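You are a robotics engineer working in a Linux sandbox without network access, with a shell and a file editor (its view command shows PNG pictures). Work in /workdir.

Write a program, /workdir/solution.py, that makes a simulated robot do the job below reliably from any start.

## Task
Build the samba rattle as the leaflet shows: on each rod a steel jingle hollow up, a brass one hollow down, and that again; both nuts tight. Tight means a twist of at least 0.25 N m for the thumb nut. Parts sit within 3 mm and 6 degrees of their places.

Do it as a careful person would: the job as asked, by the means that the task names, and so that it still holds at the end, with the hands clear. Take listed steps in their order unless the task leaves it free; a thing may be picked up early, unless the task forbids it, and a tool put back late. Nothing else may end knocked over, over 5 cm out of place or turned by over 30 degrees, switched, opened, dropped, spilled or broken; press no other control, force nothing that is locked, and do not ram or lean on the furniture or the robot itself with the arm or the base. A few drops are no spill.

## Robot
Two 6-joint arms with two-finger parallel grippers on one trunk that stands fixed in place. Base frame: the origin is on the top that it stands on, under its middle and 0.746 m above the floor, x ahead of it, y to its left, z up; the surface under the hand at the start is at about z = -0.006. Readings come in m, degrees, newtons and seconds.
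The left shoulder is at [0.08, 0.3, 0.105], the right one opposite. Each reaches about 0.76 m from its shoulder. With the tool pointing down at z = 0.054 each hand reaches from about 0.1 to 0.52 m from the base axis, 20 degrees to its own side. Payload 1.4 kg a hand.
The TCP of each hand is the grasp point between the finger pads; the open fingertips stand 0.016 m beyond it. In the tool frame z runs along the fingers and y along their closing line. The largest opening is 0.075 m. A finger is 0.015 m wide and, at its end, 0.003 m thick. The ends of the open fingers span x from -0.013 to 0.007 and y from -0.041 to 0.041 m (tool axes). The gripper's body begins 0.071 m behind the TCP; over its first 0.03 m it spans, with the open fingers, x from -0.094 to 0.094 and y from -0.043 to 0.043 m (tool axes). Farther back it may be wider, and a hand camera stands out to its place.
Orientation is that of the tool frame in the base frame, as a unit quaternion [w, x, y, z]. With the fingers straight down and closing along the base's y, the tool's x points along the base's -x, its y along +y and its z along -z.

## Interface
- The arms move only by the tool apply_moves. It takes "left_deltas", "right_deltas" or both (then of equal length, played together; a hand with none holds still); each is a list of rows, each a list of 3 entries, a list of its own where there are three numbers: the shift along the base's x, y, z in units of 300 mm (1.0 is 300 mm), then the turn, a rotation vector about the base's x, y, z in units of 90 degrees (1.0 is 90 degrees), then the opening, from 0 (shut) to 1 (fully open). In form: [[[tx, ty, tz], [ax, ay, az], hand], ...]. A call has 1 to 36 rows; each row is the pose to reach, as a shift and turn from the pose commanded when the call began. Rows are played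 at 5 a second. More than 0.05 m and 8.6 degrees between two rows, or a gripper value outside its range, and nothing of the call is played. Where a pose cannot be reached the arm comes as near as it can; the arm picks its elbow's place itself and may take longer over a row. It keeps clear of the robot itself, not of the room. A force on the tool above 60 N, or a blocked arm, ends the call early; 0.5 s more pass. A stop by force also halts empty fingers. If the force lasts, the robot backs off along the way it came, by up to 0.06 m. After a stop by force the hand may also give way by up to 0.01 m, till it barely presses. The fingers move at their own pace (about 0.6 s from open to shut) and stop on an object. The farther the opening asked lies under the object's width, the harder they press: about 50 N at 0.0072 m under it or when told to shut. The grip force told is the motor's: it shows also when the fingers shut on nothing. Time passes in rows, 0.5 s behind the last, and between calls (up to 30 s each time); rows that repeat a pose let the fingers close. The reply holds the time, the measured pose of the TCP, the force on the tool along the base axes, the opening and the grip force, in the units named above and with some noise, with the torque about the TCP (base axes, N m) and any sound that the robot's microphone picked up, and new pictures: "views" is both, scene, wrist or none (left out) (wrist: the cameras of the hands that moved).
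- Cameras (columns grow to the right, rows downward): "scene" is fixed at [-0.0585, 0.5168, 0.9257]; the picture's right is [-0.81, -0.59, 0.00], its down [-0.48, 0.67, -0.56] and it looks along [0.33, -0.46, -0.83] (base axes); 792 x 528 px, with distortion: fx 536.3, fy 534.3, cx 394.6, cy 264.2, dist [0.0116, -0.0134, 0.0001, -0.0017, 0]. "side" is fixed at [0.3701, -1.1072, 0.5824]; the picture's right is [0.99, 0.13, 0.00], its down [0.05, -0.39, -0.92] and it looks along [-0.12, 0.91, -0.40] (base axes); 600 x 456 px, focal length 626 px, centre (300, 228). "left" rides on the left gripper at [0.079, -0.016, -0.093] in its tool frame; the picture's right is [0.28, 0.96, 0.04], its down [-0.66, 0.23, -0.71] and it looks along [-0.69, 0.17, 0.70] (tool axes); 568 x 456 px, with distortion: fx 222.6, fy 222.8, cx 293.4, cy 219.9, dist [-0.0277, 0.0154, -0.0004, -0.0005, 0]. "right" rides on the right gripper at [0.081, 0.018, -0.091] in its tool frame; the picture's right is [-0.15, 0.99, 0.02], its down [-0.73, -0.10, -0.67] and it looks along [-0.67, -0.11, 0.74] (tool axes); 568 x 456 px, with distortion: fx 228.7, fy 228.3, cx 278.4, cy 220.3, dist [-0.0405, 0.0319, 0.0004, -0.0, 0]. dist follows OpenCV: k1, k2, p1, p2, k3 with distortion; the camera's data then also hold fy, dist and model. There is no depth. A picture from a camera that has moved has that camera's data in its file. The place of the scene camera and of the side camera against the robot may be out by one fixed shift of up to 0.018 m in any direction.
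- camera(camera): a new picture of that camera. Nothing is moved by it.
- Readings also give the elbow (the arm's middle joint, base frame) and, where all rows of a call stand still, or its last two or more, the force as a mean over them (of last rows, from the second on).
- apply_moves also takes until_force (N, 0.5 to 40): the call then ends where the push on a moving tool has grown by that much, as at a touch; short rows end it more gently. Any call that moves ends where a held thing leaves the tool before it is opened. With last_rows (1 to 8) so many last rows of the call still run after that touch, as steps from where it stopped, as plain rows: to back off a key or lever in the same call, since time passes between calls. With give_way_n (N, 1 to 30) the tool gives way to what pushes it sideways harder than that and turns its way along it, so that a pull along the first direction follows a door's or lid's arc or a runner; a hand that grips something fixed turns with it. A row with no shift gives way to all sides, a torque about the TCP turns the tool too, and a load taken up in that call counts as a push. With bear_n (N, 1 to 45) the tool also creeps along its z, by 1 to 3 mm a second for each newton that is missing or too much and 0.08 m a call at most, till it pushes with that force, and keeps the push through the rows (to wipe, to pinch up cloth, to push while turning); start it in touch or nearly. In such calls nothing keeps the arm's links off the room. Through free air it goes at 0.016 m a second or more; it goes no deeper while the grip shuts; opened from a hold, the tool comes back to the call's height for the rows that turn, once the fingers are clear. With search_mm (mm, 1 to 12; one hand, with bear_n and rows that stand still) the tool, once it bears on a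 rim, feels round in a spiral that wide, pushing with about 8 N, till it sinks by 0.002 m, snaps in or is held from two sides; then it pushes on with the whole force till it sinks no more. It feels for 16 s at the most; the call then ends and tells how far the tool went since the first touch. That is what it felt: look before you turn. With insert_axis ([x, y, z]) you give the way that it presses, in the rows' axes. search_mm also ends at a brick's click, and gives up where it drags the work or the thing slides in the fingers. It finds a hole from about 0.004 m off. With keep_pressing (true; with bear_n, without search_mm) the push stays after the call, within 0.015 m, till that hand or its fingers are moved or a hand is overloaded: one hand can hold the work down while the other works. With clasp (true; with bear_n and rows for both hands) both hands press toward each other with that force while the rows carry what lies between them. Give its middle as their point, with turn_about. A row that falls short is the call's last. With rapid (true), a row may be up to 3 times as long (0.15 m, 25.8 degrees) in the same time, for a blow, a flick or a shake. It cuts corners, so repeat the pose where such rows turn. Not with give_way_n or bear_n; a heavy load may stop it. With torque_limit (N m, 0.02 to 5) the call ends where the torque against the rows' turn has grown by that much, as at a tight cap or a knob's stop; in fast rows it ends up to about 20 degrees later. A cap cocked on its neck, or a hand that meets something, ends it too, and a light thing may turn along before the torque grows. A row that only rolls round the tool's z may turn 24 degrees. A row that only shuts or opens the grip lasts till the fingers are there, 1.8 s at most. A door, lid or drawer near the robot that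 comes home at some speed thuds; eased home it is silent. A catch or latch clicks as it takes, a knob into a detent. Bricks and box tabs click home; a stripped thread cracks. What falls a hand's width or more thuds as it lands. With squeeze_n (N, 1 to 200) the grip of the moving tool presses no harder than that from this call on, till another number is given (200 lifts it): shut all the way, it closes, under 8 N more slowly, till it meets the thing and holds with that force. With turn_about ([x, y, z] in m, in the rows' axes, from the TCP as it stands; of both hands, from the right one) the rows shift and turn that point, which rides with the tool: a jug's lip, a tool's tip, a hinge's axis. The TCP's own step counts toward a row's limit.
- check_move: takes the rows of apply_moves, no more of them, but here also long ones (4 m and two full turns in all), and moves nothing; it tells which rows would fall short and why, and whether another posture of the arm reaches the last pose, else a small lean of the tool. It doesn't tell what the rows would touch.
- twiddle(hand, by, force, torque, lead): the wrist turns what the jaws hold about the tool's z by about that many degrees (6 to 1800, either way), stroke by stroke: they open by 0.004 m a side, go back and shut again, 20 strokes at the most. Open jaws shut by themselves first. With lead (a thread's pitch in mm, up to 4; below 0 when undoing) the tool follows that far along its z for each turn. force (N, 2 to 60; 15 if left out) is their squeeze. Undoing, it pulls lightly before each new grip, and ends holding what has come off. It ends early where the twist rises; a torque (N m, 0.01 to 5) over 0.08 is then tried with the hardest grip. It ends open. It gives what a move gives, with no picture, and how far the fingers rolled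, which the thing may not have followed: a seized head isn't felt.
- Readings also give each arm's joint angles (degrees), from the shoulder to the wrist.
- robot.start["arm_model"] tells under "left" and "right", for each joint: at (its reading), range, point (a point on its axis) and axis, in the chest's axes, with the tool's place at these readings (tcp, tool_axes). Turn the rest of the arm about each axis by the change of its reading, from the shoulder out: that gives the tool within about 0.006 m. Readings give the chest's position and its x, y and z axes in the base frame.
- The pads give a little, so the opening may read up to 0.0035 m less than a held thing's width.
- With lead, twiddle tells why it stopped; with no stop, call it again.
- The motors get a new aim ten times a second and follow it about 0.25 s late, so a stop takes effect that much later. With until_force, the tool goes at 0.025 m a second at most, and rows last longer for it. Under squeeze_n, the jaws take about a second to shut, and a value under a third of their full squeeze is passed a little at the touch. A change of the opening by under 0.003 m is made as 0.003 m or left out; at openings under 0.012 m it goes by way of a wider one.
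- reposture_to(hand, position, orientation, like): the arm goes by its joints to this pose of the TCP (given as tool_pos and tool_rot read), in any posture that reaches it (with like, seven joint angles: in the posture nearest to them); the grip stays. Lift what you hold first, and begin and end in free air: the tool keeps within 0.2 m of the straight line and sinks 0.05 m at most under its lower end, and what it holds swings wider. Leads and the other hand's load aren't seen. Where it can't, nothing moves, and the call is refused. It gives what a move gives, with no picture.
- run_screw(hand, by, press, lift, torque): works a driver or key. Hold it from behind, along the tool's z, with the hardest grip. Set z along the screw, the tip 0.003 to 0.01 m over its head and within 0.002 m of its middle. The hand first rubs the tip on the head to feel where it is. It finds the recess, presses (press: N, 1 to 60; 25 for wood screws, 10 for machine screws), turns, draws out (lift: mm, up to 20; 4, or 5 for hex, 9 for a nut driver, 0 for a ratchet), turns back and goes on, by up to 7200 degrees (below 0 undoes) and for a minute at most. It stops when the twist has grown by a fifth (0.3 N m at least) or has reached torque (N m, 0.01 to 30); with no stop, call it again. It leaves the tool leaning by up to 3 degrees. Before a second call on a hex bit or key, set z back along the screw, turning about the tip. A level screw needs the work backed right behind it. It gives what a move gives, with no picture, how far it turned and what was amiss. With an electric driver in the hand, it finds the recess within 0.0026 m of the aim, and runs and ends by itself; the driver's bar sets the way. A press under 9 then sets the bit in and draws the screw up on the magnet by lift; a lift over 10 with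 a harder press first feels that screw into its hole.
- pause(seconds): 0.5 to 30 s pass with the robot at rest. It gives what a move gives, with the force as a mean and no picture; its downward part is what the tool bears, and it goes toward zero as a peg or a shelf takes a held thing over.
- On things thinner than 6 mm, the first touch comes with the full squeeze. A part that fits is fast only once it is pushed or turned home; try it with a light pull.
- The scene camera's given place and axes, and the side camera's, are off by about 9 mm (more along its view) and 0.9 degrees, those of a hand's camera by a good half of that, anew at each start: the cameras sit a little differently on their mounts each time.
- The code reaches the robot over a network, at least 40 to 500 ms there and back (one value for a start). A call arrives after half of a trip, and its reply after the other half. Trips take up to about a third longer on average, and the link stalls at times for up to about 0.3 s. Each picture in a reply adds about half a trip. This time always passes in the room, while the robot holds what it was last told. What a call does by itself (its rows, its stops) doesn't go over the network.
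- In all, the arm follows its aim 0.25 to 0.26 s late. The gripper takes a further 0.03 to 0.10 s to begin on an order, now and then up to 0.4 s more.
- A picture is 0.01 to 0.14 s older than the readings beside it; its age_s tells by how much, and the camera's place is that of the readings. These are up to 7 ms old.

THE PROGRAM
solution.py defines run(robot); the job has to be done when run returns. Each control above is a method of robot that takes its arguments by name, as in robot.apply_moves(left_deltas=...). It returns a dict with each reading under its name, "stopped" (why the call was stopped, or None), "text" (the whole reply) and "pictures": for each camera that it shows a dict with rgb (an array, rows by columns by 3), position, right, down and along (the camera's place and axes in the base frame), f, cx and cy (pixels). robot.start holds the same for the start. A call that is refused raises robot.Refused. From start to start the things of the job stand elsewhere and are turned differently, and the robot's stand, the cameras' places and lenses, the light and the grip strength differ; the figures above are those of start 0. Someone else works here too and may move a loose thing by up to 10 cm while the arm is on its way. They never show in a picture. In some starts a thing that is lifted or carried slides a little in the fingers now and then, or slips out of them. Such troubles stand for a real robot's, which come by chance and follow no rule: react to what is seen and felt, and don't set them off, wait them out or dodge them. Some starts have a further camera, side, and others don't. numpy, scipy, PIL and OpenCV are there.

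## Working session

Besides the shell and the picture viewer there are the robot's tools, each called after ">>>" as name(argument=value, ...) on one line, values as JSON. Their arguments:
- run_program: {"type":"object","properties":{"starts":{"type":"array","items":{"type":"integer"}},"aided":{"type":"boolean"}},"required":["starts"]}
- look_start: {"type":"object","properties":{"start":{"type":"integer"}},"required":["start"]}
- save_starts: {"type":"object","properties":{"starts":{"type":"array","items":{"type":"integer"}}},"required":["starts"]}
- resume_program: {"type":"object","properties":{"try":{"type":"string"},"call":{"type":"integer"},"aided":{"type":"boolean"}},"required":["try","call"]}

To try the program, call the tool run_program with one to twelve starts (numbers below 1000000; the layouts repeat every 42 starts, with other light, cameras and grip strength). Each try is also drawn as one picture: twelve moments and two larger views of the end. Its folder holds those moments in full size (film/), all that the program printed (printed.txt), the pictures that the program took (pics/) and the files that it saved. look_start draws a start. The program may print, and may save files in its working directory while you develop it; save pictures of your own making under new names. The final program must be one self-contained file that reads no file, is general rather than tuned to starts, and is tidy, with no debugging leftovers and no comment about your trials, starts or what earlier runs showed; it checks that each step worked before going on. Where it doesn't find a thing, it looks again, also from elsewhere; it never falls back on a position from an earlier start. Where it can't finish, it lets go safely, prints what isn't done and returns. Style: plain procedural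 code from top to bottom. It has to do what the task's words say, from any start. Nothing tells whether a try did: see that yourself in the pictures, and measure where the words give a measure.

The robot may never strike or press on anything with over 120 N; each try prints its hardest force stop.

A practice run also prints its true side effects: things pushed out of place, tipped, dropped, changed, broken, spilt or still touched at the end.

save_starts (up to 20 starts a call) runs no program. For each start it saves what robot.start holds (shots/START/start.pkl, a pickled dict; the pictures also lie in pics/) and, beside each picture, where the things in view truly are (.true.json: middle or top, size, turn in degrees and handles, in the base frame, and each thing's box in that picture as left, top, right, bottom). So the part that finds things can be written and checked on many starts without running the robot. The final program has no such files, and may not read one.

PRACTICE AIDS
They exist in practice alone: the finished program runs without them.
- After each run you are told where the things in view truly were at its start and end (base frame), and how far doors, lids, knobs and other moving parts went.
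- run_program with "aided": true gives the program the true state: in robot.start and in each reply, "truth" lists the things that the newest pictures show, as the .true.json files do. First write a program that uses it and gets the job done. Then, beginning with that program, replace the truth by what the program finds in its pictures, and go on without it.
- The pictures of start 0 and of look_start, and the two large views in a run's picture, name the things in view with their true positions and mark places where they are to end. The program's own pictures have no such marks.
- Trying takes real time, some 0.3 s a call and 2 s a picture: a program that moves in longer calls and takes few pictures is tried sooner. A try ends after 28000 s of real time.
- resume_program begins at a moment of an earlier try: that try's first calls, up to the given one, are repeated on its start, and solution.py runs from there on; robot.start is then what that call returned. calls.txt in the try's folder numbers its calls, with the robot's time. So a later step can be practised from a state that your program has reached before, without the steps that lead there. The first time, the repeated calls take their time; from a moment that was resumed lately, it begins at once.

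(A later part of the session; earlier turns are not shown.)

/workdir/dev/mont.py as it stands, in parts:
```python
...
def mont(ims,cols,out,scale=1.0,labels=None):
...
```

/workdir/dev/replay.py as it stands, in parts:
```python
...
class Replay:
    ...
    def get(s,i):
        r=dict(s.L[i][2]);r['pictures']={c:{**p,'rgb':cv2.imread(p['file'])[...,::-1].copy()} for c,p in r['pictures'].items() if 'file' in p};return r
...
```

```bash
cd /workdir && cat dev/harness.py dev/replay.py dev/m_survey.py dev/vis0.py dev/truths.py dev/mont.py
```

```text
# ---- dev harness
import pickle as _pk, time as _tm
_LOG=[]
class _Rec:
    def __init__(s,r):
        s._r=r;s.start=r.start;s.Refused=r.Refused;s.n=0;s._note('start',{},r.start)
    def _note(s,name,kw,r):
        _LOG.append((name,kw,{k:(v if k!='pictures' else {c:{a:b for a,b in p.items() if a!='rgb'} for c,p in v.items()}) for k,v in r.items()}))
    def __getattr__(s,name):
        if name.startswith('__'): raise AttributeError(name)
        def f(**kw):
            s.n+=1
            try: r=getattr(s._r,name)(**kw)
            except s.Refused as e:
                _LOG.append((name,kw,{'refused':str(e),'pictures':{}}));raise
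            s._note(name,kw,r)
            if r.get('stopped') or 'out of reach' in r['text']: print('   !!',s.n,name,r.get('stopped'),[v for k,v in r.items() if 'out of reach' in k])
            for k,v in r.items():
                if 'sound' in k or 'heard' in k: print('   !! sound',s.n,v)
            return r
        return f
_run=run
def run(robot):
    global _R
    _R=_Rec(robot)
    try: _run(_R)
    finally:
        if type(robot).__name__!='Replay': _pk.dump(_LOG,open('log.pkl','wb'))
        print('cpu',round(_tm.process_time()))
import pickle,glob,cv2,numpy as np,sys,os
sys.path.insert(0,'/workdir/dev')
from mont import mont
np.set_printoptions(precision=2,suppress=True,linewidth=200)
def source(extra=()):
    return ''.join(open(f).read() for f in sorted(glob.glob('/workdir/src/*.py'))+list(extra))
class End(BaseException): pass
class Replay:
    class Refused(Exception): pass
    def __init__(s,run):
        s.dir=f'/workdir/runs/{run}';s.L=pickle.load(open(s.dir+'/log.pkl','rb'));s.i=0
        for c in('left','right','scene','side'):
            fs=sorted(glob.glob(f'{s.dir}/pics/*_{c}.png'),key=lambda f:int(os.path.basename(f).split('_')[0]))
            ps=[r['pictures'][c] for _,_,r in s.L if c in r['pictures']]
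            for p,f in zip(ps[::-1],fs[::-1]):p['file']=f
        s.start=s.get(0)
    def get(s,i):
        r=dict(s.L[i][2]);r['pictures']={c:{**p,'rgb':cv2.imread(p['file'])[...,::-1].copy()} for c,p in r['pictures'].items() if 'file' in p};return r
    def __getattr__(s,name):
        if name.startswith('__'): raise AttributeError(name)
        def f(**kw):
            if name=='check_move' and (s.i+1>=len(s.L) or s.L[s.i+1][0]!=name): return dict(text='',stopped=None,pictures={})
            s.i+=1
            while s.i<len(s.L) and name!='check_move' and s.L[s.i][0]=='check_move': s.i+=1
            if s.i>=len(s.L) or s.L[s.i][0]!=name: raise End(s.i)
            if 'refused' in s.L[s.i][2]: raise s.Refused(s.L[s.i][2]['refused'])
            return s.get(s.i)
        return f
SURVEY = np.radians([
    [0, 0, 88, 85, 90, 0], [-10, -5, 92, 85, 75, -95], [25, 5, 80, 82, 90, -25], [45, 12, 78, 84, 100, 30],
    [55, -12, 100, 78, 90, -5], [70, 0, 88, 85, 80, -50], [55, 0, 88, 85, 75, -110], [45, -5, 92, 85, 105, 95],
    [0, 5, 82, 85, 100, 50], [-20, -12, 104, 76, 90, 0], [-35, 8, 76, 80, 90, -15], [-45, -5, 92, 85, 105, 100],
    [-80, 0, 88, 85, 90, 10], [-55, 0, 88, 85, 90, 0]])
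def run(robot):
    arms=[make_arm(robot,s) for s in('left','right')]
    follow(arms[1],[SURVEY[0],SURVEY[-1]])
    for arm in arms:
        for q in SURVEY:
            follow(arm,[q,q],views='wrist')
    robot.camera(camera='scene')
import sys;sys.path.insert(0,'/workdir/dev')
from kin import *
from mont import mont
import pickle
np.set_printoptions(precision=2,suppress=True,linewidth=200)
def camof(p):
    R=Rot.from_matrix(np.array([p['right'],p['down'],p['along']]).T).as_matrix()
    return np.array(p['position']),R
def pix(p,q):
    z=np.maximum(q[...,2],1e-3)
    x=q[...,0]/z;y=q[...,1]/z
    d=p.get('dist',[0]*5);r2=np.minimum(x*x+y*y,4);k=1+d[0]*r2+d[1]*r2*r2
    return np.stack([p['f']*(x*k+2*d[2]*x*y+d[3]*(r2+2*x*x))+p['cx'],p.get('fy',p['f'])*(y*k+d[2]*(r2+2*y*y)+2*d[3]*x*y)+p['cy']],-1)
def proj(p,cam,P): return pix(p,(P-cam[0])@cam[1])
def circ(c,r,n=40):
    t=np.linspace(0,2*np.pi,n,endpoint=False); return np.array(c)+np.c_[r*np.cos(t),r*np.sin(t),0*t]
def rect(c,yaw,l,w,z,n=30):
    R=rodr([0,0,np.radians(yaw)]);t=np.linspace(-1,1,n);o=np.ones(n)
    P=np.vstack([np.c_[t*l/2,o*w/2],np.c_[t*l/2,-o*w/2],np.c_[o*l/2,t*w/2],np.c_[-o*l/2,t*w/2]])
    return np.c_[P,0*P[:,0]]@R.T+[c[0],c[1],z]
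def wire(T):
    o=[]
    for t in T:
        c=t['centre'];f,tp=t['foot_top_z']
        if t['name']=='steel jingle': o.append(circ([c[0],c[1],tp],0.022))
        if t['name']=='brass jingle': o.append(circ([c[0],c[1],f],0.022))
        if t['name']=='spacer sleeve': o+=[circ([c[0],c[1],f],0.009),circ([c[0],c[1],tp],0.009)]
        if t['name']=='top rail': o.append(rect(c,t['yaw'],0.25,0.032,tp))
        if t['name']=='rattle frame': o.append(rect(c,t['yaw'],0.25,0.036,f+0.016))
    return np.vstack(o)
def dots(im,uv,col,s=1):
    for u in uv:
        if np.abs(u).max()<3000: cv2.circle(im,(int(round((u[0]+.5)*s-.5)),int(round((u[1]+.5)*s-.5))),0 if s<3 else 1,col,-1)
def load(run): return pickle.load(open(f'/workdir/runs/{run}/log.pkl','rb'))
def rays(p,uv):
    K=np.array([[p['f'],0,p['cx']],[0,p.get('fy',p['f']),p['cy']],[0,0,1]])
    x=cv2.undistortPointsIter(np.array(uv,float).reshape(-1,1,2),K,np.array(p.get('dist',[0.]*5),float),None,None,(3,30,1e-6))[:,0]
    return np.c_[x,np.ones(len(x))]
def profile(img,uv,n,s,side=(-0.8,0,0.8)):
    t=np.c_[-n[:,1],n[:,0]];o=0
    for k in side:
        g=(uv[:,None]+k*t[:,None]+s[None,:,None]*n[:,None]).astype(np.float32)
        o=o+cv2.remap(img,g[...,0],g[...,1],cv2.INTER_CUBIC,borderMode=cv2.BORDER_REPLICATE)
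    return o/len(side)
def edges(img,uv,n,reach):
    s=np.arange(-reach-1,reach+1.01,0.5)
    pr=profile(img,uv,n,s)
    d=(pr[:,:-3]-pr[:,3:]+pr[:,1:-2]-pr[:,2:-1])/2
    if d.ndim==3: d=np.linalg.norm(d,axis=2)
    s=(s[1:-2]+s[2:-1])/2
    pk=(d[:,1:-1]>=d[:,:-2])&(d[:,1:-1]>=d[:,2:])
    sc=np.where(pk,d[:,1:-1]*np.exp(-0.5*(s[1:-1]/reach)**2),0)
    k=sc.argmax(1)+1;i=np.arange(len(uv))
    a,b,c=d[i,k-1],d[i,k],d[i,k+1]
    return s[k]+0.25*np.clip((a-c)/np.minimum(a-2*b+c,-1e-9),-1,1),np.where(sc.max(1)>0,b,0)
def mount_of(r,h):
    c,R=camof(r['pictures'][h]);Rt=qmat(r[h+'_tool_rot']);return Rt.T@(c-r[h+'_tool_pos']),Rt.T@R
import json,glob,pickle,sys,numpy as np
def truth(s):
    seen={}
    for f in glob.glob(f'/workdir/shots/{s}/pics/*.true.json'):
        for t in json.load(open(f))['things']:
            seen[(t['name'],tuple(t.get('centre',t.get('top'))))]=t
    return list(seen.values())
if __name__=='__main__':
  for s in list(range(20,46))+[84,85]:
    T=truth(s)
    o=f'{s}: '
    for n in ('steel jingle','brass jingle'):
        c=np.array([t['centre'] for t in T if t['name']==n]); o+=f"{n[:2]}{len(c)} {c.mean(0)[0]:.2f},{c.mean(0)[1]:.2f} | "
    for t in T:
        if 'jingle' not in t['name']: o+=f"{t['name'].split()[-1]} {t['centre'][0]:.2f},{t['centre'][1]:.2f} "+(f"y{t['yaw']:.0f}" if 'slee' not in t['name'] else f"t{t['tilt']}")+' | '
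    print(o)
import sys,cv2,numpy as np
def mont(ims,cols,out,scale=1.0,labels=None):
    ims=[cv2.resize(i,None,fx=scale,fy=scale,interpolation=cv2.INTER_CUBIC if scale>1 else cv2.INTER_AREA) for i in ims]
    H=max(i.shape[0] for i in ims);W=max(i.shape[1] for i in ims)
    rows=(len(ims)+cols-1)//cols
    M=np.zeros((rows*H,cols*W,3),np.uint8)
    for k,i in enumerate(ims):
        i=i.copy()
        if labels: cv2.putText(i,str(labels[k]),(3,14),0,0.45,(0,255,255),1)
        M[k//cols*H:k//cols*H+i.shape[0],k%cols*W:k%cols*W+i.shape[1]]=i
    cv2.imwrite(out,M)
if __name__=='__main__':
    cols=int(sys.argv[1]);sc=float(sys.argv[2]);fs=sys.argv[3:]
    crop=None
    if ',' in fs[0]: crop=list(map(int,fs.pop(0).split(',')))
    ims=[cv2.imread(f) for f in fs]
    if crop: ims=[i[crop[1]:crop[3],crop[0]:crop[2]] for i in ims]
    mont(ims,cols,'/tmp/a.png',sc,[f.split('/')[-1][:-4] for f in fs])
```

```bash
cd /workdir && cat dev/fingerfit2.py dev/ba1.py; ls runs/007_start3 runs/007_start3/pics runs/007_start3/film; cat runs/007_start3/printed.txt
```

```text
exec(open('/workdir/dev/fingerfit.py').read().split('for C in cams: coarse(C)')[0])
g=np.array([[-42,0,-36],[-32,0,-16],[-17.5,0,1.6],[-4.5,0,15.8],[7,0,15.5],[7,2.5,14.5],[7,6.8,-11],[7,8.5,-16],[7.4,22,-49]],float)
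G=np.array([g,g]);NS=[6,8,8,4,1,12,2,12]
def samples(G,op):
    PP=[];TT=[]
    for g,sg in zip(G,(1,-1)):
        P=[];T=[]
        for i,n in enumerate(NS):
            if op<0.03 and i<4: continue
            t=(np.arange(n)+0.5)/n
            P.append(g[i]+t[:,None]*(g[i+1]-g[i]));T.append(np.tile(g[i+1]-g[i],(n,1)))
        P=np.vstack(P)/1000+[0,op/2,0];T=np.vstack(T);T/=np.linalg.norm(T,axis=1)[:,None]
        sg=sg*SIDE[0]
        PP.append(P*[1,sg,1]);TT.append(sg*T*[1,sg,1])
    return np.vstack(PP),np.vstack(TT)
SIDE=[1]
for s in range(3,46):
    d=pickle.load(open(f'shots/{s}/start.pkl','rb'))
    for h in('left','right'):
        c,R=mount_of(d,h);cams.append(dict(p=d['pictures'][h],c=c,R=R,x=np.zeros(6),key=(s,h),ims=[(d['pictures'][h]['rgb'].mean(2).astype(np.float32),0.0751,0.6)]))
def side(C): SIDE[0]=1 if C['key'][1]=='left' else -1
for C in cams: side(C);coarse(C)
G0=G.copy();sig=np.full(G.shape,3.0);sig[:,:5,1]=0.1;sig[:,4:6,0]=0.5;sig[:,3:5,2]=0.3
def jac(f,x):
    r=f(x);return r,np.array([(f(x+1e-4*e)-r)/1e-4 for e in np.eye(len(x))]).T
for reach in (5,4,3,2,2,2,2,2):
    H=np.diag(1/sig.ravel()**2);b=-(G-G0).ravel()/sig.ravel()**2;rr=[]
    for C in cams:
        side(C);measure(C,reach)
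        C['x']=least_squares(lambda x:res(C,x,G),C['x'],loss='soft_l1').x
        r,J=jac(lambda v:res(C,v[:6],v[6:].reshape(G.shape)),np.r_[C['x'],G.ravel()])
        w=1/np.sqrt(1+r**2);w[-6:]=1;rr.append(r);r=r*w;J=J*w[:,None]
        Jg=J[:,6:]-J[:,:6]@np.linalg.lstsq(J[:,:6],J[:,6:],rcond=None)[0]
        H+=Jg.T@Jg;b-=Jg.T@r
    G=G+np.linalg.solve(H,b).reshape(G.shape);print(np.median(np.abs(np.concatenate(rr)))*.3)
print(G.round(2).tolist())
X=np.array([C['x'] for C in cams]);print(X[:6]);print(X[::2].mean(0),X[1::2].mean(0),X.std(0))
pickle.dump((G,{C['key']:cam(C,C['x']) for C in cams},X),open('dev/finger.pkl','wb'))
for C in cams[:6]:
    side(C);C['ims']=C['ims'][:1];measure(C,2);print(least_squares(lambda x:res(C,x,G),C['x'],loss='soft_l1').x-C['x'])
import sys;sys.path.insert(0,'/workdir/dev')
from vis0 import *
from scipy.optimize import least_squares
G,MOUNT,_=pickle.load(open('/workdir/dev/finger.pkl','rb'))
def gripmask(p,mount,op):
    m=np.full(p['rgb'].shape[:2],255,np.uint8)
    g=np.vstack([G.mean(0),[[12,27,-66],[20,27,-75],[20,-45,-75],[-60,-45,-62],[-60,0,-62]]])/1000+[0,op/2,0]
    for sg in(1,-1): cv2.fillPoly(m,[proj(p,mount,g*[1,sg,1]).astype(np.int32)],0)
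    b=np.array([[-60,70,-62],[-60,-70,-62],[10,-70,-140],[10,70,-140]])/1000
    cv2.fillPoly(m,[proj(p,mount,b).astype(np.int32)],0)
    return cv2.erode(m,np.ones((7,7),np.uint8))
def views(run,h):
    L=load(run);st=L[0][2];a=make_arm(st,h);V=[]
    for t,qc,r in L[1:]:
        if h in r['pictures'] and t[0]=='cal':
            q=ik(a,np.array(r[h+'_tool_pos']),qmat(r[h+'_tool_rot']),np.radians(r[h+'_joint angles'])[JOINTS])[0]
            V.append(dict(p=r['pictures'][h],q=q,qj=np.radians(r[h+'_joint angles'])[JOINTS],qc=qc[h],r=r))
    return st,a,V
def camera(a,mount,q):
    p,R=fk(a,q);return p+R@mount[0],R@mount[1]
if __name__=='__main__':
  out={}
  sift=cv2.SIFT_create(contrastThreshold=0.015)
  for s in (0,1,2):
    for h in('left','right'):
        st,a,V=views(f'005_start{s}',h);mount=MOUNT[s,h];mask=gripmask(V[0]['p'],mount,0.075)
        for v in V:
            c=camera(a,mount,v['q']);g=np.arange(-0.4,0.4,0.001)
            X,Y=np.meshgrid(c[0][0]+g,c[0][1]+g);P=np.stack([X,Y,0*X+0.01],-1)
            uv=proj(v['p'],c,P).astype(np.float32)
            im=cv2.remap(cv2.cvtColor(v['p']['rgb'],cv2.COLOR_RGB2GRAY),uv[...,0],uv[...,1],1);m=cv2.erode(cv2.remap(mask,uv[...,0],uv[...,1],0),np.ones((15,15),np.uint8))
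            k=sift.detect(im,m);k=list({(x.pt):x for x in k if x.size<14}.values())
            for x in k:x.angle=0
            k,d=sift.compute(im,k);xy=np.array([x.pt for x in k]).reshape(-1,2)*0.001+c[0][:2]-0.4
            ray=(np.c_[xy,0*xy[:,0]+0.01]-c[0])@c[1];v.update(xy=xy,d=d,ray=ray/np.linalg.norm(ray,axis=1)[:,None])
        I=[];J=[];A=[];B=[]
        for i in range(len(V)):
            for j in range(i):
                u,v=V[i],V[j]
                if len(u['xy'])<3 or len(v['xy'])<3: continue
                D=np.sqrt(np.maximum((u['d']**2).sum(1)[:,None]+(v['d']**2).sum(1)-2*u['d']@v['d'].T,0))+1000*(np.linalg.norm(u['xy'][:,None]-v['xy'],axis=2)>0.06)
                o=np.sort(D,1);b=D.argmin(1);ok=(o[:,0]<0.75*o[:,1])&(o[:,0]<200)&(D.argmin(0)[b]==np.arange(len(b)))
                I+=[i]*ok.sum();J+=[j]*ok.sum();A+=list(u['ray'][ok]);B+=list(v['ray'][b[ok]])
        I,J,A,B=map(np.array,(I,J,A,B))
        def f(x):
            C=[camera(a,mount,v['q']+np.radians(x)) for v in V];c=np.array([k[0] for k in C]);R=np.array([k[1] for k in C])
            u=np.einsum('nij,nj->ni',R[I],A);v=np.einsum('nij,nj->ni',R[J],B);t=c[J]-c[I]
            n1=np.cross(t,u);n2=np.cross(t,v)
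            return np.r_[250*(n1*v).sum(1)/np.sqrt((n1**2).sum(1)+(n2**2).sum(1)),x/3]
        x=np.zeros(6)
        for fs in(8,3,1): x=least_squares(f,x,loss='cauchy',f_scale=fs).x
        print(s,h,len(I),x,np.percentile(np.abs(f(0*x)),50),np.percentile(np.abs(f(x)),[25,50,75,90]))
        out[s,h]=(x,I,J,A,B)
  pickle.dump(out,open('/workdir/dev/ba1.pkl','wb'))
runs/007_start3:
calls.txt
film
film.png
log.pkl
pics
printed.txt
solution.py

runs/007_start3/film:
00_0s.png
01_7s.png
02_13s.png
03_22s.png
04_28s.png
05_34s.png
06_48s.png
07_57s.png
08_63s.png
09_69s.png
10_73s.png
11_73s.png

runs/007_start3/pics:
000_left.json
000_left.png
000_right.json
000_right.png
000_scene.json
000_scene.png
000_side.json
000_side.png
002_left.json
002_left.png
003_left.json
003_left.png
005_left.json
005_left.png
006_left.json
006_left.png
007_left.json
007_left.png
009_left.json
009_left.png
010_left.json
010_left.png
011_left.json
011_left.png
013_left.json
013_left.png
014_left.json
014_left.png
015_left.json
015_left.png
017_left.json
017_left.png
018_left.json
018_left.png
020_left.json
020_left.png
021_left.json
021_left.png
022_right.json
022_right.png
023_right.json
023_right.png
025_right.json
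025_right.png
026_right.json
026_right.png
027_right.json
027_right.png
029_right.json
029_right.png
030_right.json
030_right.png
031_right.json
031_right.png
033_right.json
033_right.png
034_right.json
034_right.png
035_right.json
035_right.png
037_right.json
037_right.png
038_right.json
038_right.png
040_right.json
040_right.png
041_right.json
041_right.png
042_scene.json
042_scene.png
   !! 15 apply_moves stopped in row 7 (left hand): the arm was blocked; the commanded pose is now the measured one []
   !! 16 apply_moves None ['row 1 (row 1: joint 4 at its end (1 is at the shoulder); short by 0.004 m and 7.0 degrees)']
cpu 1
```

```bash
cd /workdir && cat dev/ba2.py; python3 dev/mont.py 3 0.8 runs/007_start{3,22,14,21,24,29}/pics/000_scene.png
```

```text
import sys;sys.path.insert(0,'/workdir/dev')
from ba1 import *
GEO=dict(sr=22,sz=2.0,br=22,bz=-2.0,rl=125,rw=16,rh=10,rp=105,rq=55,rpr=3.7,rqr=2.7,slr=9,slh=45,slhr=3.7,fl=125,fw=18,fh=16,fwb=18,fp=105,fq=55,pr=3,pz=89,pz0=75,qr=2,qz=70)
def line(a,b,n):
    a=np.array(a,float);b=np.array(b,float);t=(np.arange(n)+.5)[:,None]/n
    return np.c_[a+t*(b-a),np.tile((b-a)/np.linalg.norm(b-a),(n,1))]
def arc(c,r,a0,a1,n):
    t=a0+(a1-a0)*(np.arange(n)+.5)/n
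    return np.c_[c[0]+r*np.cos(t),c[1]+r*np.sin(t),c[2]+0*t,-np.sin(t),np.cos(t),0*t]
def sides(x,r,z0,z1,e,n):
    az=np.arctan2(e[1],e[0]-x);d=np.arccos(min(r/np.hypot(e[1],e[0]-x),0.99))
    return np.vstack([line([x+r*np.cos(t),r*np.sin(t),z0],[x+r*np.cos(t),r*np.sin(t),z1],n) for t in(az-d,az+d)])
H=np.pi/2
def model(name,e,g):
    az=np.arctan2(e[1],e[0]);o={}
    if 'jingle' in name:
        k=name[0];r,z=g[k+'r'],g[k+'z']
        o[k+'rim']=np.vstack([arc([0,0,z-.5],r,az-H,az+H,16),arc([0,0,z+.5],r,az+H,az+3*H,16)])
    if name=='top rail':
        l,w=g['rl'],g['rw'];o['rtop']=np.vstack([line([-l,s*w,5],[l,s*w,5],30) for s in(1,-1)]+[line([s*l,-w,5],[s*l,w,5],8) for s in(1,-1)])
        if abs(e[1])>70:s=np.sign(e[1]);o['rbot']=line([-l,s*w,5-g['rh']],[l,s*w,5-g['rh']],20)
        o['rhole']=np.vstack([arc([x,0,5],r,0,4*H,8) for x,r in((-g['rp'],g['rpr']),(g['rp'],g['rpr']),(-g['rq'],g['rqr']),(0,g['rqr']),(g['rq'],g['rqr']))])
    if name=='spacer sleeve':
        z=g['slh']-22.5;o['sl']=np.vstack([arc([0,0,z],g['slr'],az+H,az+3*H,8),sides(0,g['slr'],-22.5,z,e,8),arc([0,0,-22.5],g['slr'],az-H,az+H,4)]);o['slh']=arc([0,0,z],g['slhr'],0,4*H,8)
    if name=='rattle frame':
        l,w,h=g['fl'],g['fw'],g['fh']
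        o['ftop']=np.vstack([line([-l,s*w,h],[l,s*w,h],30) for s in(1,-1) if s*e[1]<18]);o['fend']=np.vstack([line([s*l,-w+2,h],[s*l,w-2,h],8) for s in(1,-1)])
        if abs(e[1])>30:s=np.sign(e[1]);o['fbot']=line([-l,s*g['fwb'],0],[l,s*g['fwb'],0],30)
        for s in(1,-1):
            x=s*g['fp'];a=np.arctan2(e[1],e[0]-s*105)
            o['post%d'%s]=np.vstack([sides(x,g['pr'],77,87,e,4),arc([x,0,g['pz']],g['pr'],a+H,a+3*H,5)])
        for v in o.values(): v[:,2]-=44.5
    return o
def setup():
    B1=pickle.load(open('/workdir/dev/ba1.pkl','rb'));VV=[];OB=[]
    for s in(0,1,2):
        ob=None
        for h in('left','right'):
            st,a,V=views(f'005_start{s}',h);mount=MOUNT[s,h];mask=gripmask(V[0]['p'],mount,0.075)
            if ob is None:
                ob=[dict(name=t['name'],c=np.array(t['centre']),yaw=np.radians(t['yaw']),x=np.zeros(4),i=len(OB)+i) for i,t in enumerate(st['truth'])];OB+=ob
            x=B1[s,h][0].copy()
            for v in V: v.update(ob=ob,mask=mask,img=v['p']['rgb'].astype(np.float32),key=(s,h))
            best=[]
            for v in V:
                b=cv2.GaussianBlur(v['img'],(0,0),2);v['gr']=np.sqrt((cv2.Sobel(b,-1,1,0)**2+cv2.Sobel(b,-1,0,1)**2).sum(2))
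            W=wire(st['truth'])
            def sc(x):
                t=0
                for v in V:
                    u=proj(v['p'],camera(a,mount,v['q']+np.radians(x)),W).astype(np.float32)[None];t+=np.minimum(cv2.remap(v['gr']*(mask>0),u[...,0],u[...,1],1),100).sum()
                return -t
            js=np.arange(-4,4,.25);x[0]=js[np.argmin([sc(np.r_[j,x[1:]]) for j in js])]
            from scipy.optimize import minimize
            x=minimize(sc,x,method='Nelder-Mead',options=dict(maxfev=200,initial_simplex=np.vstack([x,x+np.eye(6)*.5]))).x;print(s,h,x)
            for v in V: v['cam']=camera(a,mount,v['q']+np.radians(x));v['cam0']=v['cam'];del v['gr'],v['img']
            VV+=V
    return VV,OB
def opose(o,x): return o['c']+x[:3]/1000,rodr([0,0,o['yaw']+np.radians(x[3])])
def upd(cam,x): return cam[0]+x[:3]/1000,rodr(np.radians(x[3:]))@cam[1]
def linearize(v,g,reach,full):
    img=v['p']['rgb'].astype(np.float32);out=[]
    for o in v['ob']:
        c,R=opose(o,o['x']);e=R.T@(v['cam'][0]-c)*1000
        if np.linalg.norm(e)>420 or e[2]/np.linalg.norm(e)<0.4: continue
        md=model(o['name'],e,g);M=np.vstack(list(md.values()));lab=np.concatenate([[k]*len(m) for k,m in md.items()])
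        P=M[:,:3]/1000@R.T+c;uv=proj(v['p'],v['cam'],P);t=proj(v['p'],v['cam'],P+M[:,3:]@R.T*1e-4)-uv
        ok=(uv>6).all(1)&(uv<[562,450]).all(1)&((P-v['cam'][0])@v['cam'][1][:,2]>0.03);ok[ok]=v['mask'][uv[ok,1].astype(int),uv[ok,0].astype(int)]>0
        if ok.sum()<6: continue
        P,uv,t=P[ok],uv[ok],t[ok];t/=np.linalg.norm(t,axis=1)[:,None];n=np.c_[t[:,1],-t[:,0]]
        d,st=edges(img,uv,n,reach)
        JP=np.array([((proj(v['p'],v['cam'],P+1e-6*k)-uv)*n).sum(1)*1e3 for k in np.eye(3)]).T
        Jc=np.c_[-JP,-np.cross((P-v['cam'][0])*1000,JP)*np.pi/180];Jo=np.c_[JP,np.cross((P-c)*1000,JP)[:,2]*np.pi/180]
        if 'jingle' in o['name'] or 'sleeve' in o['name']: Jo[:,3]=0
        Jg=np.zeros((len(P),len(g)))
        if full:
            for i,k in enumerate(g):
                if k[0] in {'steel jingle':'s','brass jingle':'b','top rail':'r','spacer sleeve':'s','rattle frame':'fpq'}[o['name']]:
                    M2=np.vstack(list(model(o['name'],e,{**g,k:g[k]+0.01}).values()));Jg[:,i]=((M2-M)[ok,:3]@R.T*JP).sum(1)/0.01
        out.append((o,d,st,Jc,Jo,Jg,lab[ok],uv))
    return out
if __name__=='__main__':
    if len(sys.argv)>1:
        import reg
        VV,OB,g=pickle.load(open('/workdir/dev/ba2.pkl','rb'));DD=reg.data();names=['off','baset','baser'];g.update(pr=2.8,fp=106,fh=17.7,fwb=17.7);GEO.update(g)
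        X={k:reg.fit(D,names)[1] for k,D in DD.items()}
        for v in VV:
            key=v['key'];a=make_arm(pickle.load(open(f'/workdir/shots/{key[0]}/start.pkl','rb')),key[1]);v['dr']=np.zeros(6);c=reg.cols(a,MOUNT[key],v)
            v['cam']=v['cam0']=upd(camera(a,MOUNT[key],v['q']),np.vstack([c[n] for n in names]).T@X[key])
    else: VV,OB=setup();g=dict(GEO)
    for it,reach in enumerate((8,6,5,4,4,3,3,3,2,2,2,2)):
        N=len(g)+4*len(OB);Hh=np.zeros((N,N));b=np.zeros(N);stat={};full=it>1
        for v in VV:
            Ls=linearize(v,g,reach,full)
            if not Ls: v['cov']=np.eye(6)*100;continue
            Jc=[];Jx=[];rr=[]
            for o,d,st,jc,jo,jg,lab,uv in Ls:
                w=(st>12)/np.sqrt(1+(d/(reach*0.2))**2)/0.4
                jx=np.zeros((len(d),N));jx[:,:len(g)]=jg;jx[:,len(g)+4*o['i']:][:,:4]=jo
                Jc.append(jc*w[:,None]);Jx.append(jx*w[:,None]);rr.append(d*w)
                for l,x in zip(lab[st>12],d[st>12]): stat.setdefault(l,[]).append(x)
            pw=1/np.array([5,5,5,1,1,1.]);dev=np.r_[(v['cam'][0]-v['cam0'][0])*1000,np.degrees(logr(v['cam'][1]@v['cam0'][1].T))]
            Jc=np.vstack(Jc+[np.diag(pw)]);Jx=np.vstack(Jx+[np.zeros((6,N))]);rr=np.concatenate(rr+[-dev*pw])
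            pi=np.linalg.pinv(Jc);v['a']=pi@rr;v['B']=pi@Jx;Jr=Jx-Jc@v['B'];Hh+=Jr.T@Jr;b+=Jr.T@rr;v['cov']=pi@pi.T
        pw=np.r_[np.full(len(g),1/3.),np.tile([10,10,10,3],len(OB))]**2
        cur=np.r_[[g[k]-GEO[k] for k in g],np.concatenate([o['x'] for o in OB])]
        dx=np.linalg.solve(Hh+np.diag(pw),b-pw*cur)*full
        for i,k in enumerate(g): g[k]+=dx[i]
        for o in OB:o['x']+=dx[len(g)+4*o['i']:][:4]
        for v in VV:
            if 'a' in v: v['cam']=upd(v['cam'],v.pop('a')-v.pop('B')@dx)
        if it%4==3: print(reach,{str(k):round(float(np.median(np.abs(x))),2) for k,x in stat.items()})
    print({k:round(float(x),2) for k,x in g.items()});print(np.std([o['x'] for o in OB],0))
    pickle.dump((VV,OB,g),open('/workdir/dev/ba2.pkl','wb'))
    ims=[]
    for v in VV[12::22][:8]:
        im=v['p']['rgb'][...,::-1].copy()
        for l in linearize(v,g,2,0): dots(im,l[-1],(255,255,0))
        ims.append(im[:300])
    mont(ims,3,'/tmp/a.png',0.9)
```

View /tmp/a.png

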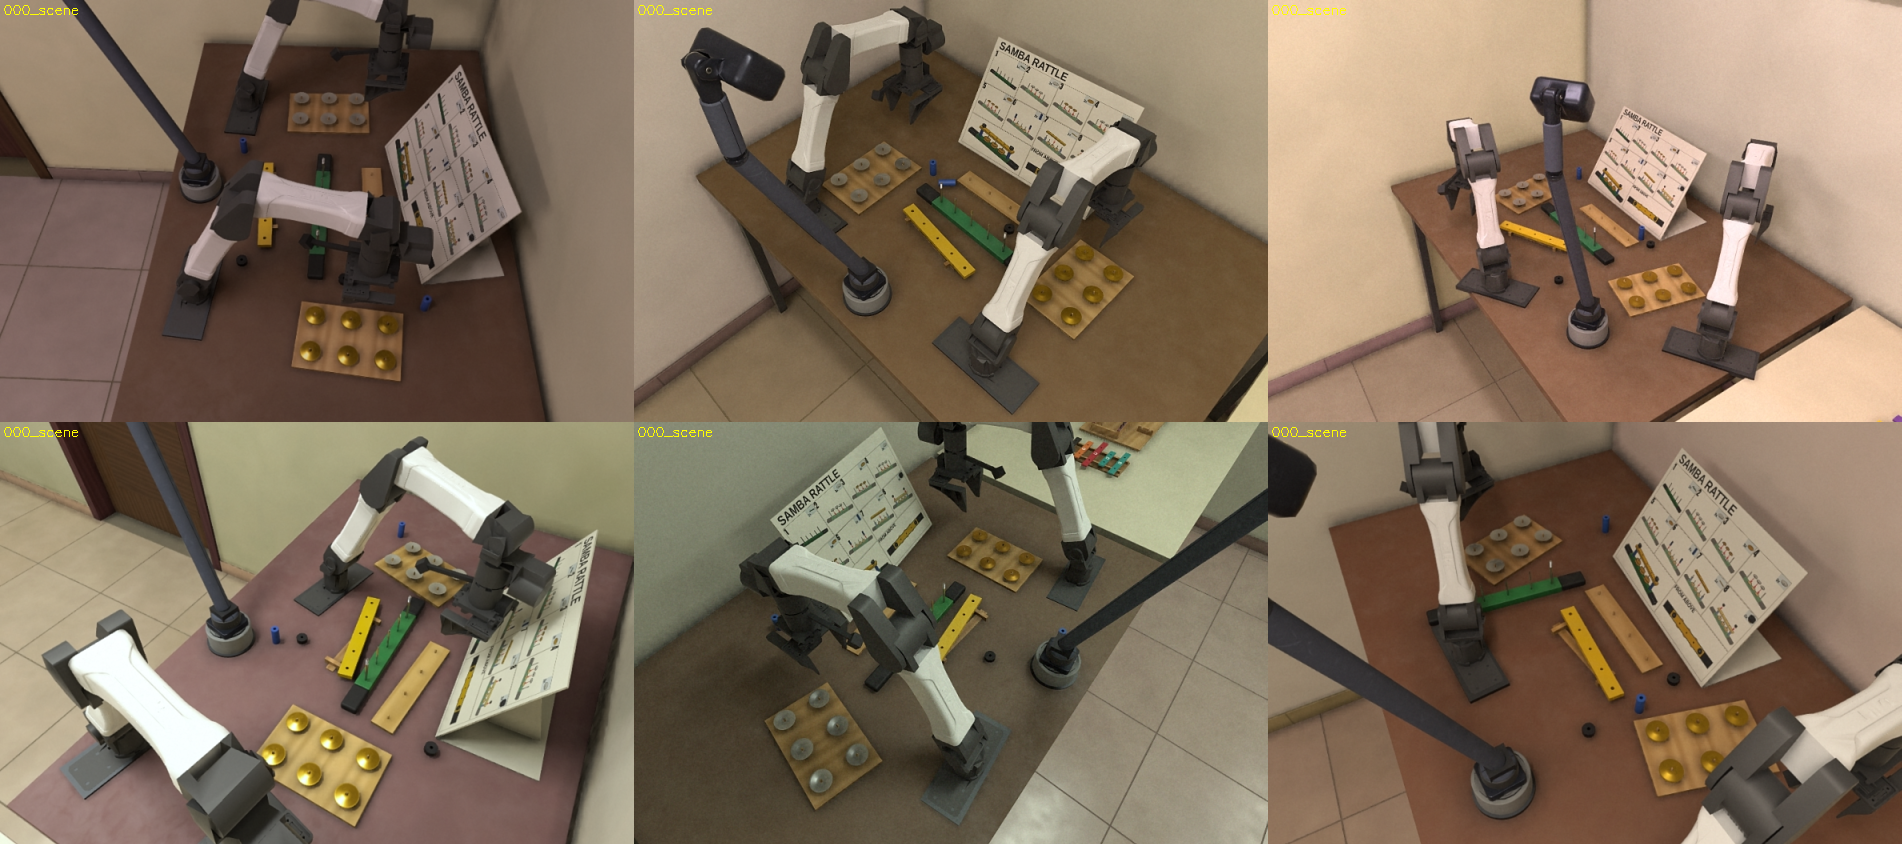

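```bash
cd /workdir && python3 dev/mont.py 4 0.7 runs/007_start3/pics/0{18,20}_left.png runs/007_start22/pics/0{18,20}_left.png runs/007_start14/pics/0{18,20}_left.png runs/007_start21/pics/0{18,20}_left.png; python3 - <<'E'
import sys;sys.path.insert(0,'dev')
from replay import *
for s in (3,22,14):
    R=Replay(f'007_start{s}')
    r=R.L[15][2]
    print({k:v for k,v in r.items() if k.startswith('left')})
E
```

```text
{'left_tool_pos': [0.1904, 0.4791, 0.2057], 'left_tool_rot': [-0.036, 0.761, -0.645, -0.051], 'left_ft_force': [0.8, -0.2, 2.0], 'left_torque': [-0.09, 0.02, 0.0], 'left_opening': 0.0752, 'left_grip_force': 0.0, 'left_joint angles': [-57.6, -5.5, 0.0, 90.3, 90.3, 95.2, 41.6], 'left_elbow': [0.057, 0.295, 0.3678], "left joints allow a turn about the tool's z of": [0.0, 0.0]}
{'left_tool_pos': [0.1745, 0.5022, 0.199], 'left_tool_rot': [-0.034, 0.787, -0.614, -0.052], 'left_ft_force': [1.0, 1.8, 2.2], 'left_torque': [-0.11, 0.0, -0.04], 'left_opening': 0.075, 'left_grip_force': 0.0, 'left_joint angles': [-63.8, -3.6, 0.0, 90.2, 88.4, 95.1, 40.0], 'left_elbow': [0.0611, 0.303, 0.3692], "left joints allow a turn about the tool's z of": [140.0, -60.0]}
{'left_tool_pos': [0.1111, 0.5413, 0.1932], 'left_tool_rot': [-0.047, 0.706, -0.706, -0.037], 'left_ft_force': [1.2, -2.5, -0.2], 'left_torque': [0.02, 0.01, 0.03], 'left_opening': 0.075, 'left_grip_force': 0.0, 'left_joint angles': [-79.6, -0.5, 0.0, 88.6, 85.0, 90.4, 10.4], 'left_elbow': [0.0629, 0.3179, 0.369], "left joints allow a turn about the tool's z of": [140.0, -110.0]}[ WARN:0@0.020] global loadsave.cpp:275 findDecoder imread_('runs/007_start22/pics/018_left.png'): can't open/read file: check file path/integrity
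[ WARN:0@0.027] global loadsave.cpp:275 findDecoder imread_('runs/007_start14/pics/018_left.png'): can't open/read file: check file path/integrity
Traceback (most recent call last):
  File "/workdir/dev/mont.py", line 18, in <module>
    mont(ims,cols,'/tmp/a.png',sc,[f.split('/')[-1][:-4] for f in fs])
    ~~~~^^^^^^^^^^^^^^^^^^^^^^^^^^^^^^^^^^^^^^^^^^^^^^^^^^^^^^^^^^^^^^
  File "/workdir/dev/mont.py", line 3, in mont
    ims=[cv2.resize(i,None,fx=scale,fy=scale,interpolation=cv2.INTER_CUBIC if scale>1 else cv2.INTER_AREA) for i in ims]
         ~~~~~~~~~~^^^^^^^^^^^^^^^^^^^^^^^^^^^^^^^^^^^^^^^^^^^^^^^^^^^^^^^^^^^^^^^^^^^^^^^^^^^^^^^^^^^^^^^
cv2.error: OpenCV(4.12.0) /io/opencv/modules/imgproc/src/resize.cpp:4208: error: (-215:Assertion failed) !ssize.empty() in function 'resize'
```

View /tmp/a.png

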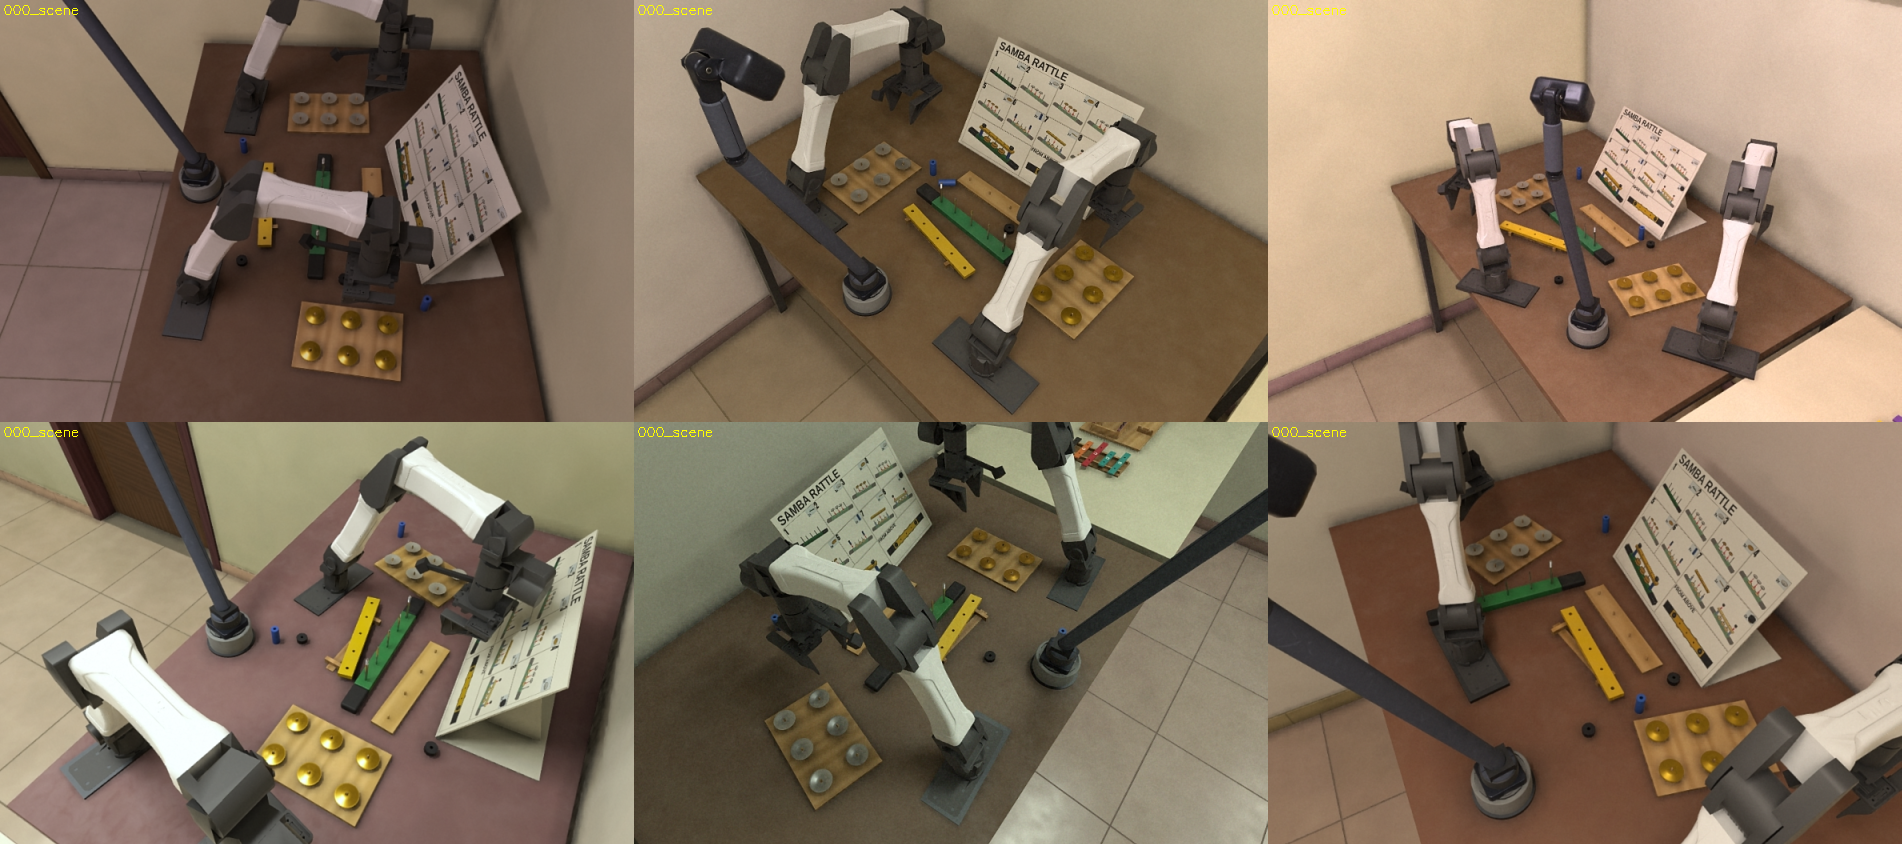

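```bash
cd /workdir && python3 - <<'E'
import sys;sys.path.insert(0,'dev')
from replay import *
ims=[];lab=[]
for s in (3,22):
    R=Replay(f'007_start{s}')
    for i in (13,14,15,16):
        ims.append(R.get(i)['pictures']['left']['rgb'][...,::-1]);lab.append(f'{s}:{i}')
mont(ims,4,'/tmp/a.png',0.7,lab)
E
```

```text
(no output)
```

View /tmp/a.png

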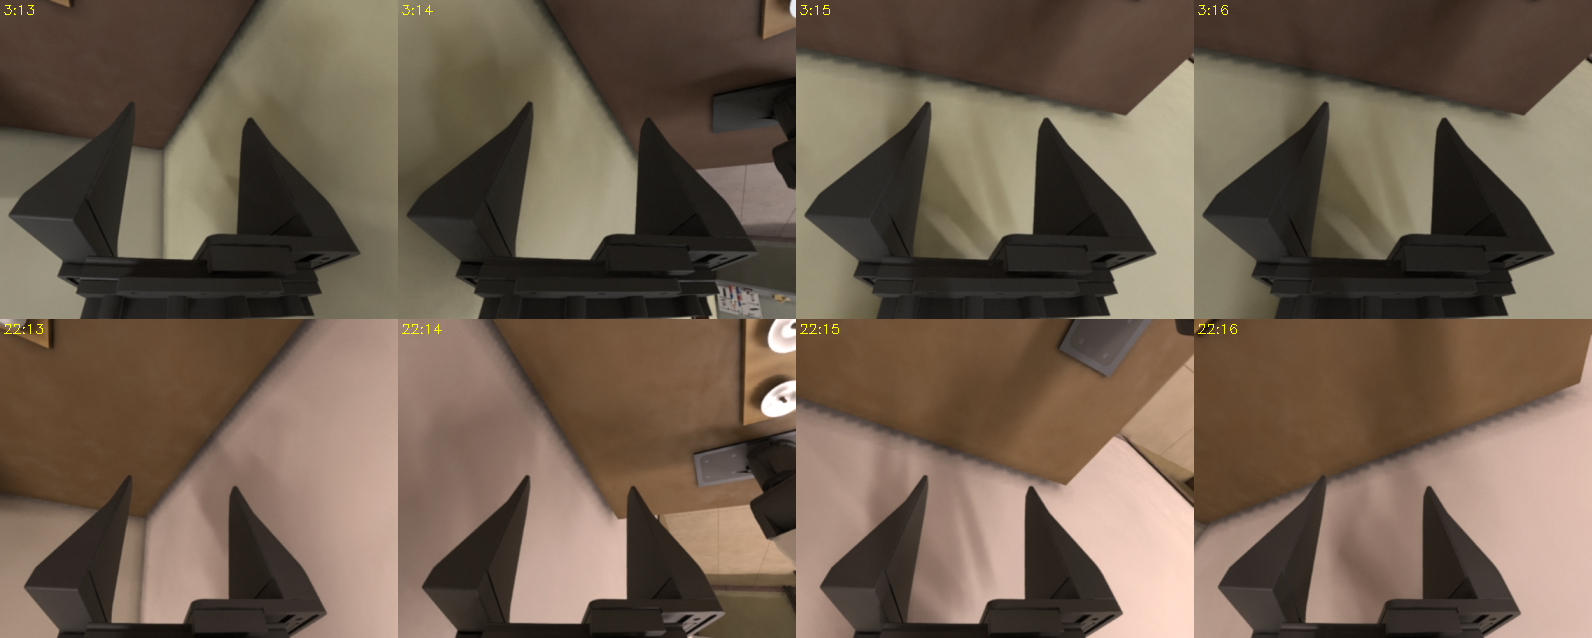

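```bash
cd /workdir && sed -n '/def coarse/,/^for C/p' dev/fingerfit.py | head -50; python3 - <<'E'
import sys;sys.path.insert(0,'dev')
from replay import *
R=Replay('007_start24')
print({k:v for k,v in R.get(3)['pictures']['left'].items() if k!='rgb'})
print(R.get(3)['truth'][0])
ims=[];lab=[]
for i in range(2,14):
    ims.append(R.get(i)['pictures']['left']['rgb'][...,::-1]);lab.append(f'{i}')
mont(ims,4,'/tmp/a.png',0.75,lab)
E
```

```text
def coarse(C):
    im=cv2.GaussianBlur(np.log(C['ims'][0][0]+5),(0,0),1.5);gx=cv2.Sobel(im,-1,1,0);gy=cv2.Sobel(im,-1,0,1)
    P,T=samples(G,0.0751);uv,n=normals(C,C['x'],P,T)
    D=np.stack(np.meshgrid(*[np.arange(-12,12.1,1.0)]*3),-1).reshape(-1,3)
    u=pix(C['p'],(P[None]-C['c']-D[:,None]/1000)@C['R']).astype(np.float32)
    sc=np.clip(cv2.remap(gx,u[...,0],u[...,1],1)*n[:,0]+cv2.remap(gy,u[...,0],u[...,1],1)*n[:,1],-0.3,0.6).sum(1)
    C['x'][:3]=D[sc.argmax()]
def measure(C,reach):
    o=[]
    for im,op,w in C['ims']:
        uv,n=normals(C,C['x'],*samples(G,op));d,st=edges(-im,uv,n,reach)
        o.append((uv+n*d[:,None],n,w*(st>5)*(uv[:,1]<450),op))
    C['obs']=o
def res(C,x,G):
    return np.concatenate([w*((proj(C['p'],cam(C,x),samples(G,op)[0])-m)*n).sum(1)/0.3 for m,n,w,op in C['obs']]+[x/[4,4,4,.4,.4,.4]])
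for C in cams: coarse(C)
{'position': array([0.3 , 0.44, 0.26]), 'right': array([0.95, 0.3 , 0.04]), 'down': array([ 0.16, -0.6 ,  0.79]), 'along': array([ 0.26, -0.74, -0.61]), 'f': 231.1, 'cx': 278.8, 'cy': 221.8, 'fy': 231.2, 'dist': array([ 0.  , -0.01,  0.  , -0.  ,  0.  ]), 'model': 'radial', 'age_s': 0.042, 'file': '/workdir/runs/007_start24/pics/003_left.png'}
{'name': 'rattle frame', 'centre': [0.319, 0.087, 0.042], 'size': [0.37, 0.037, 0.089], 'yaw': -92.0, 'tilt': 0, 'foot_top_z': [-0.003, 0.086]}
```

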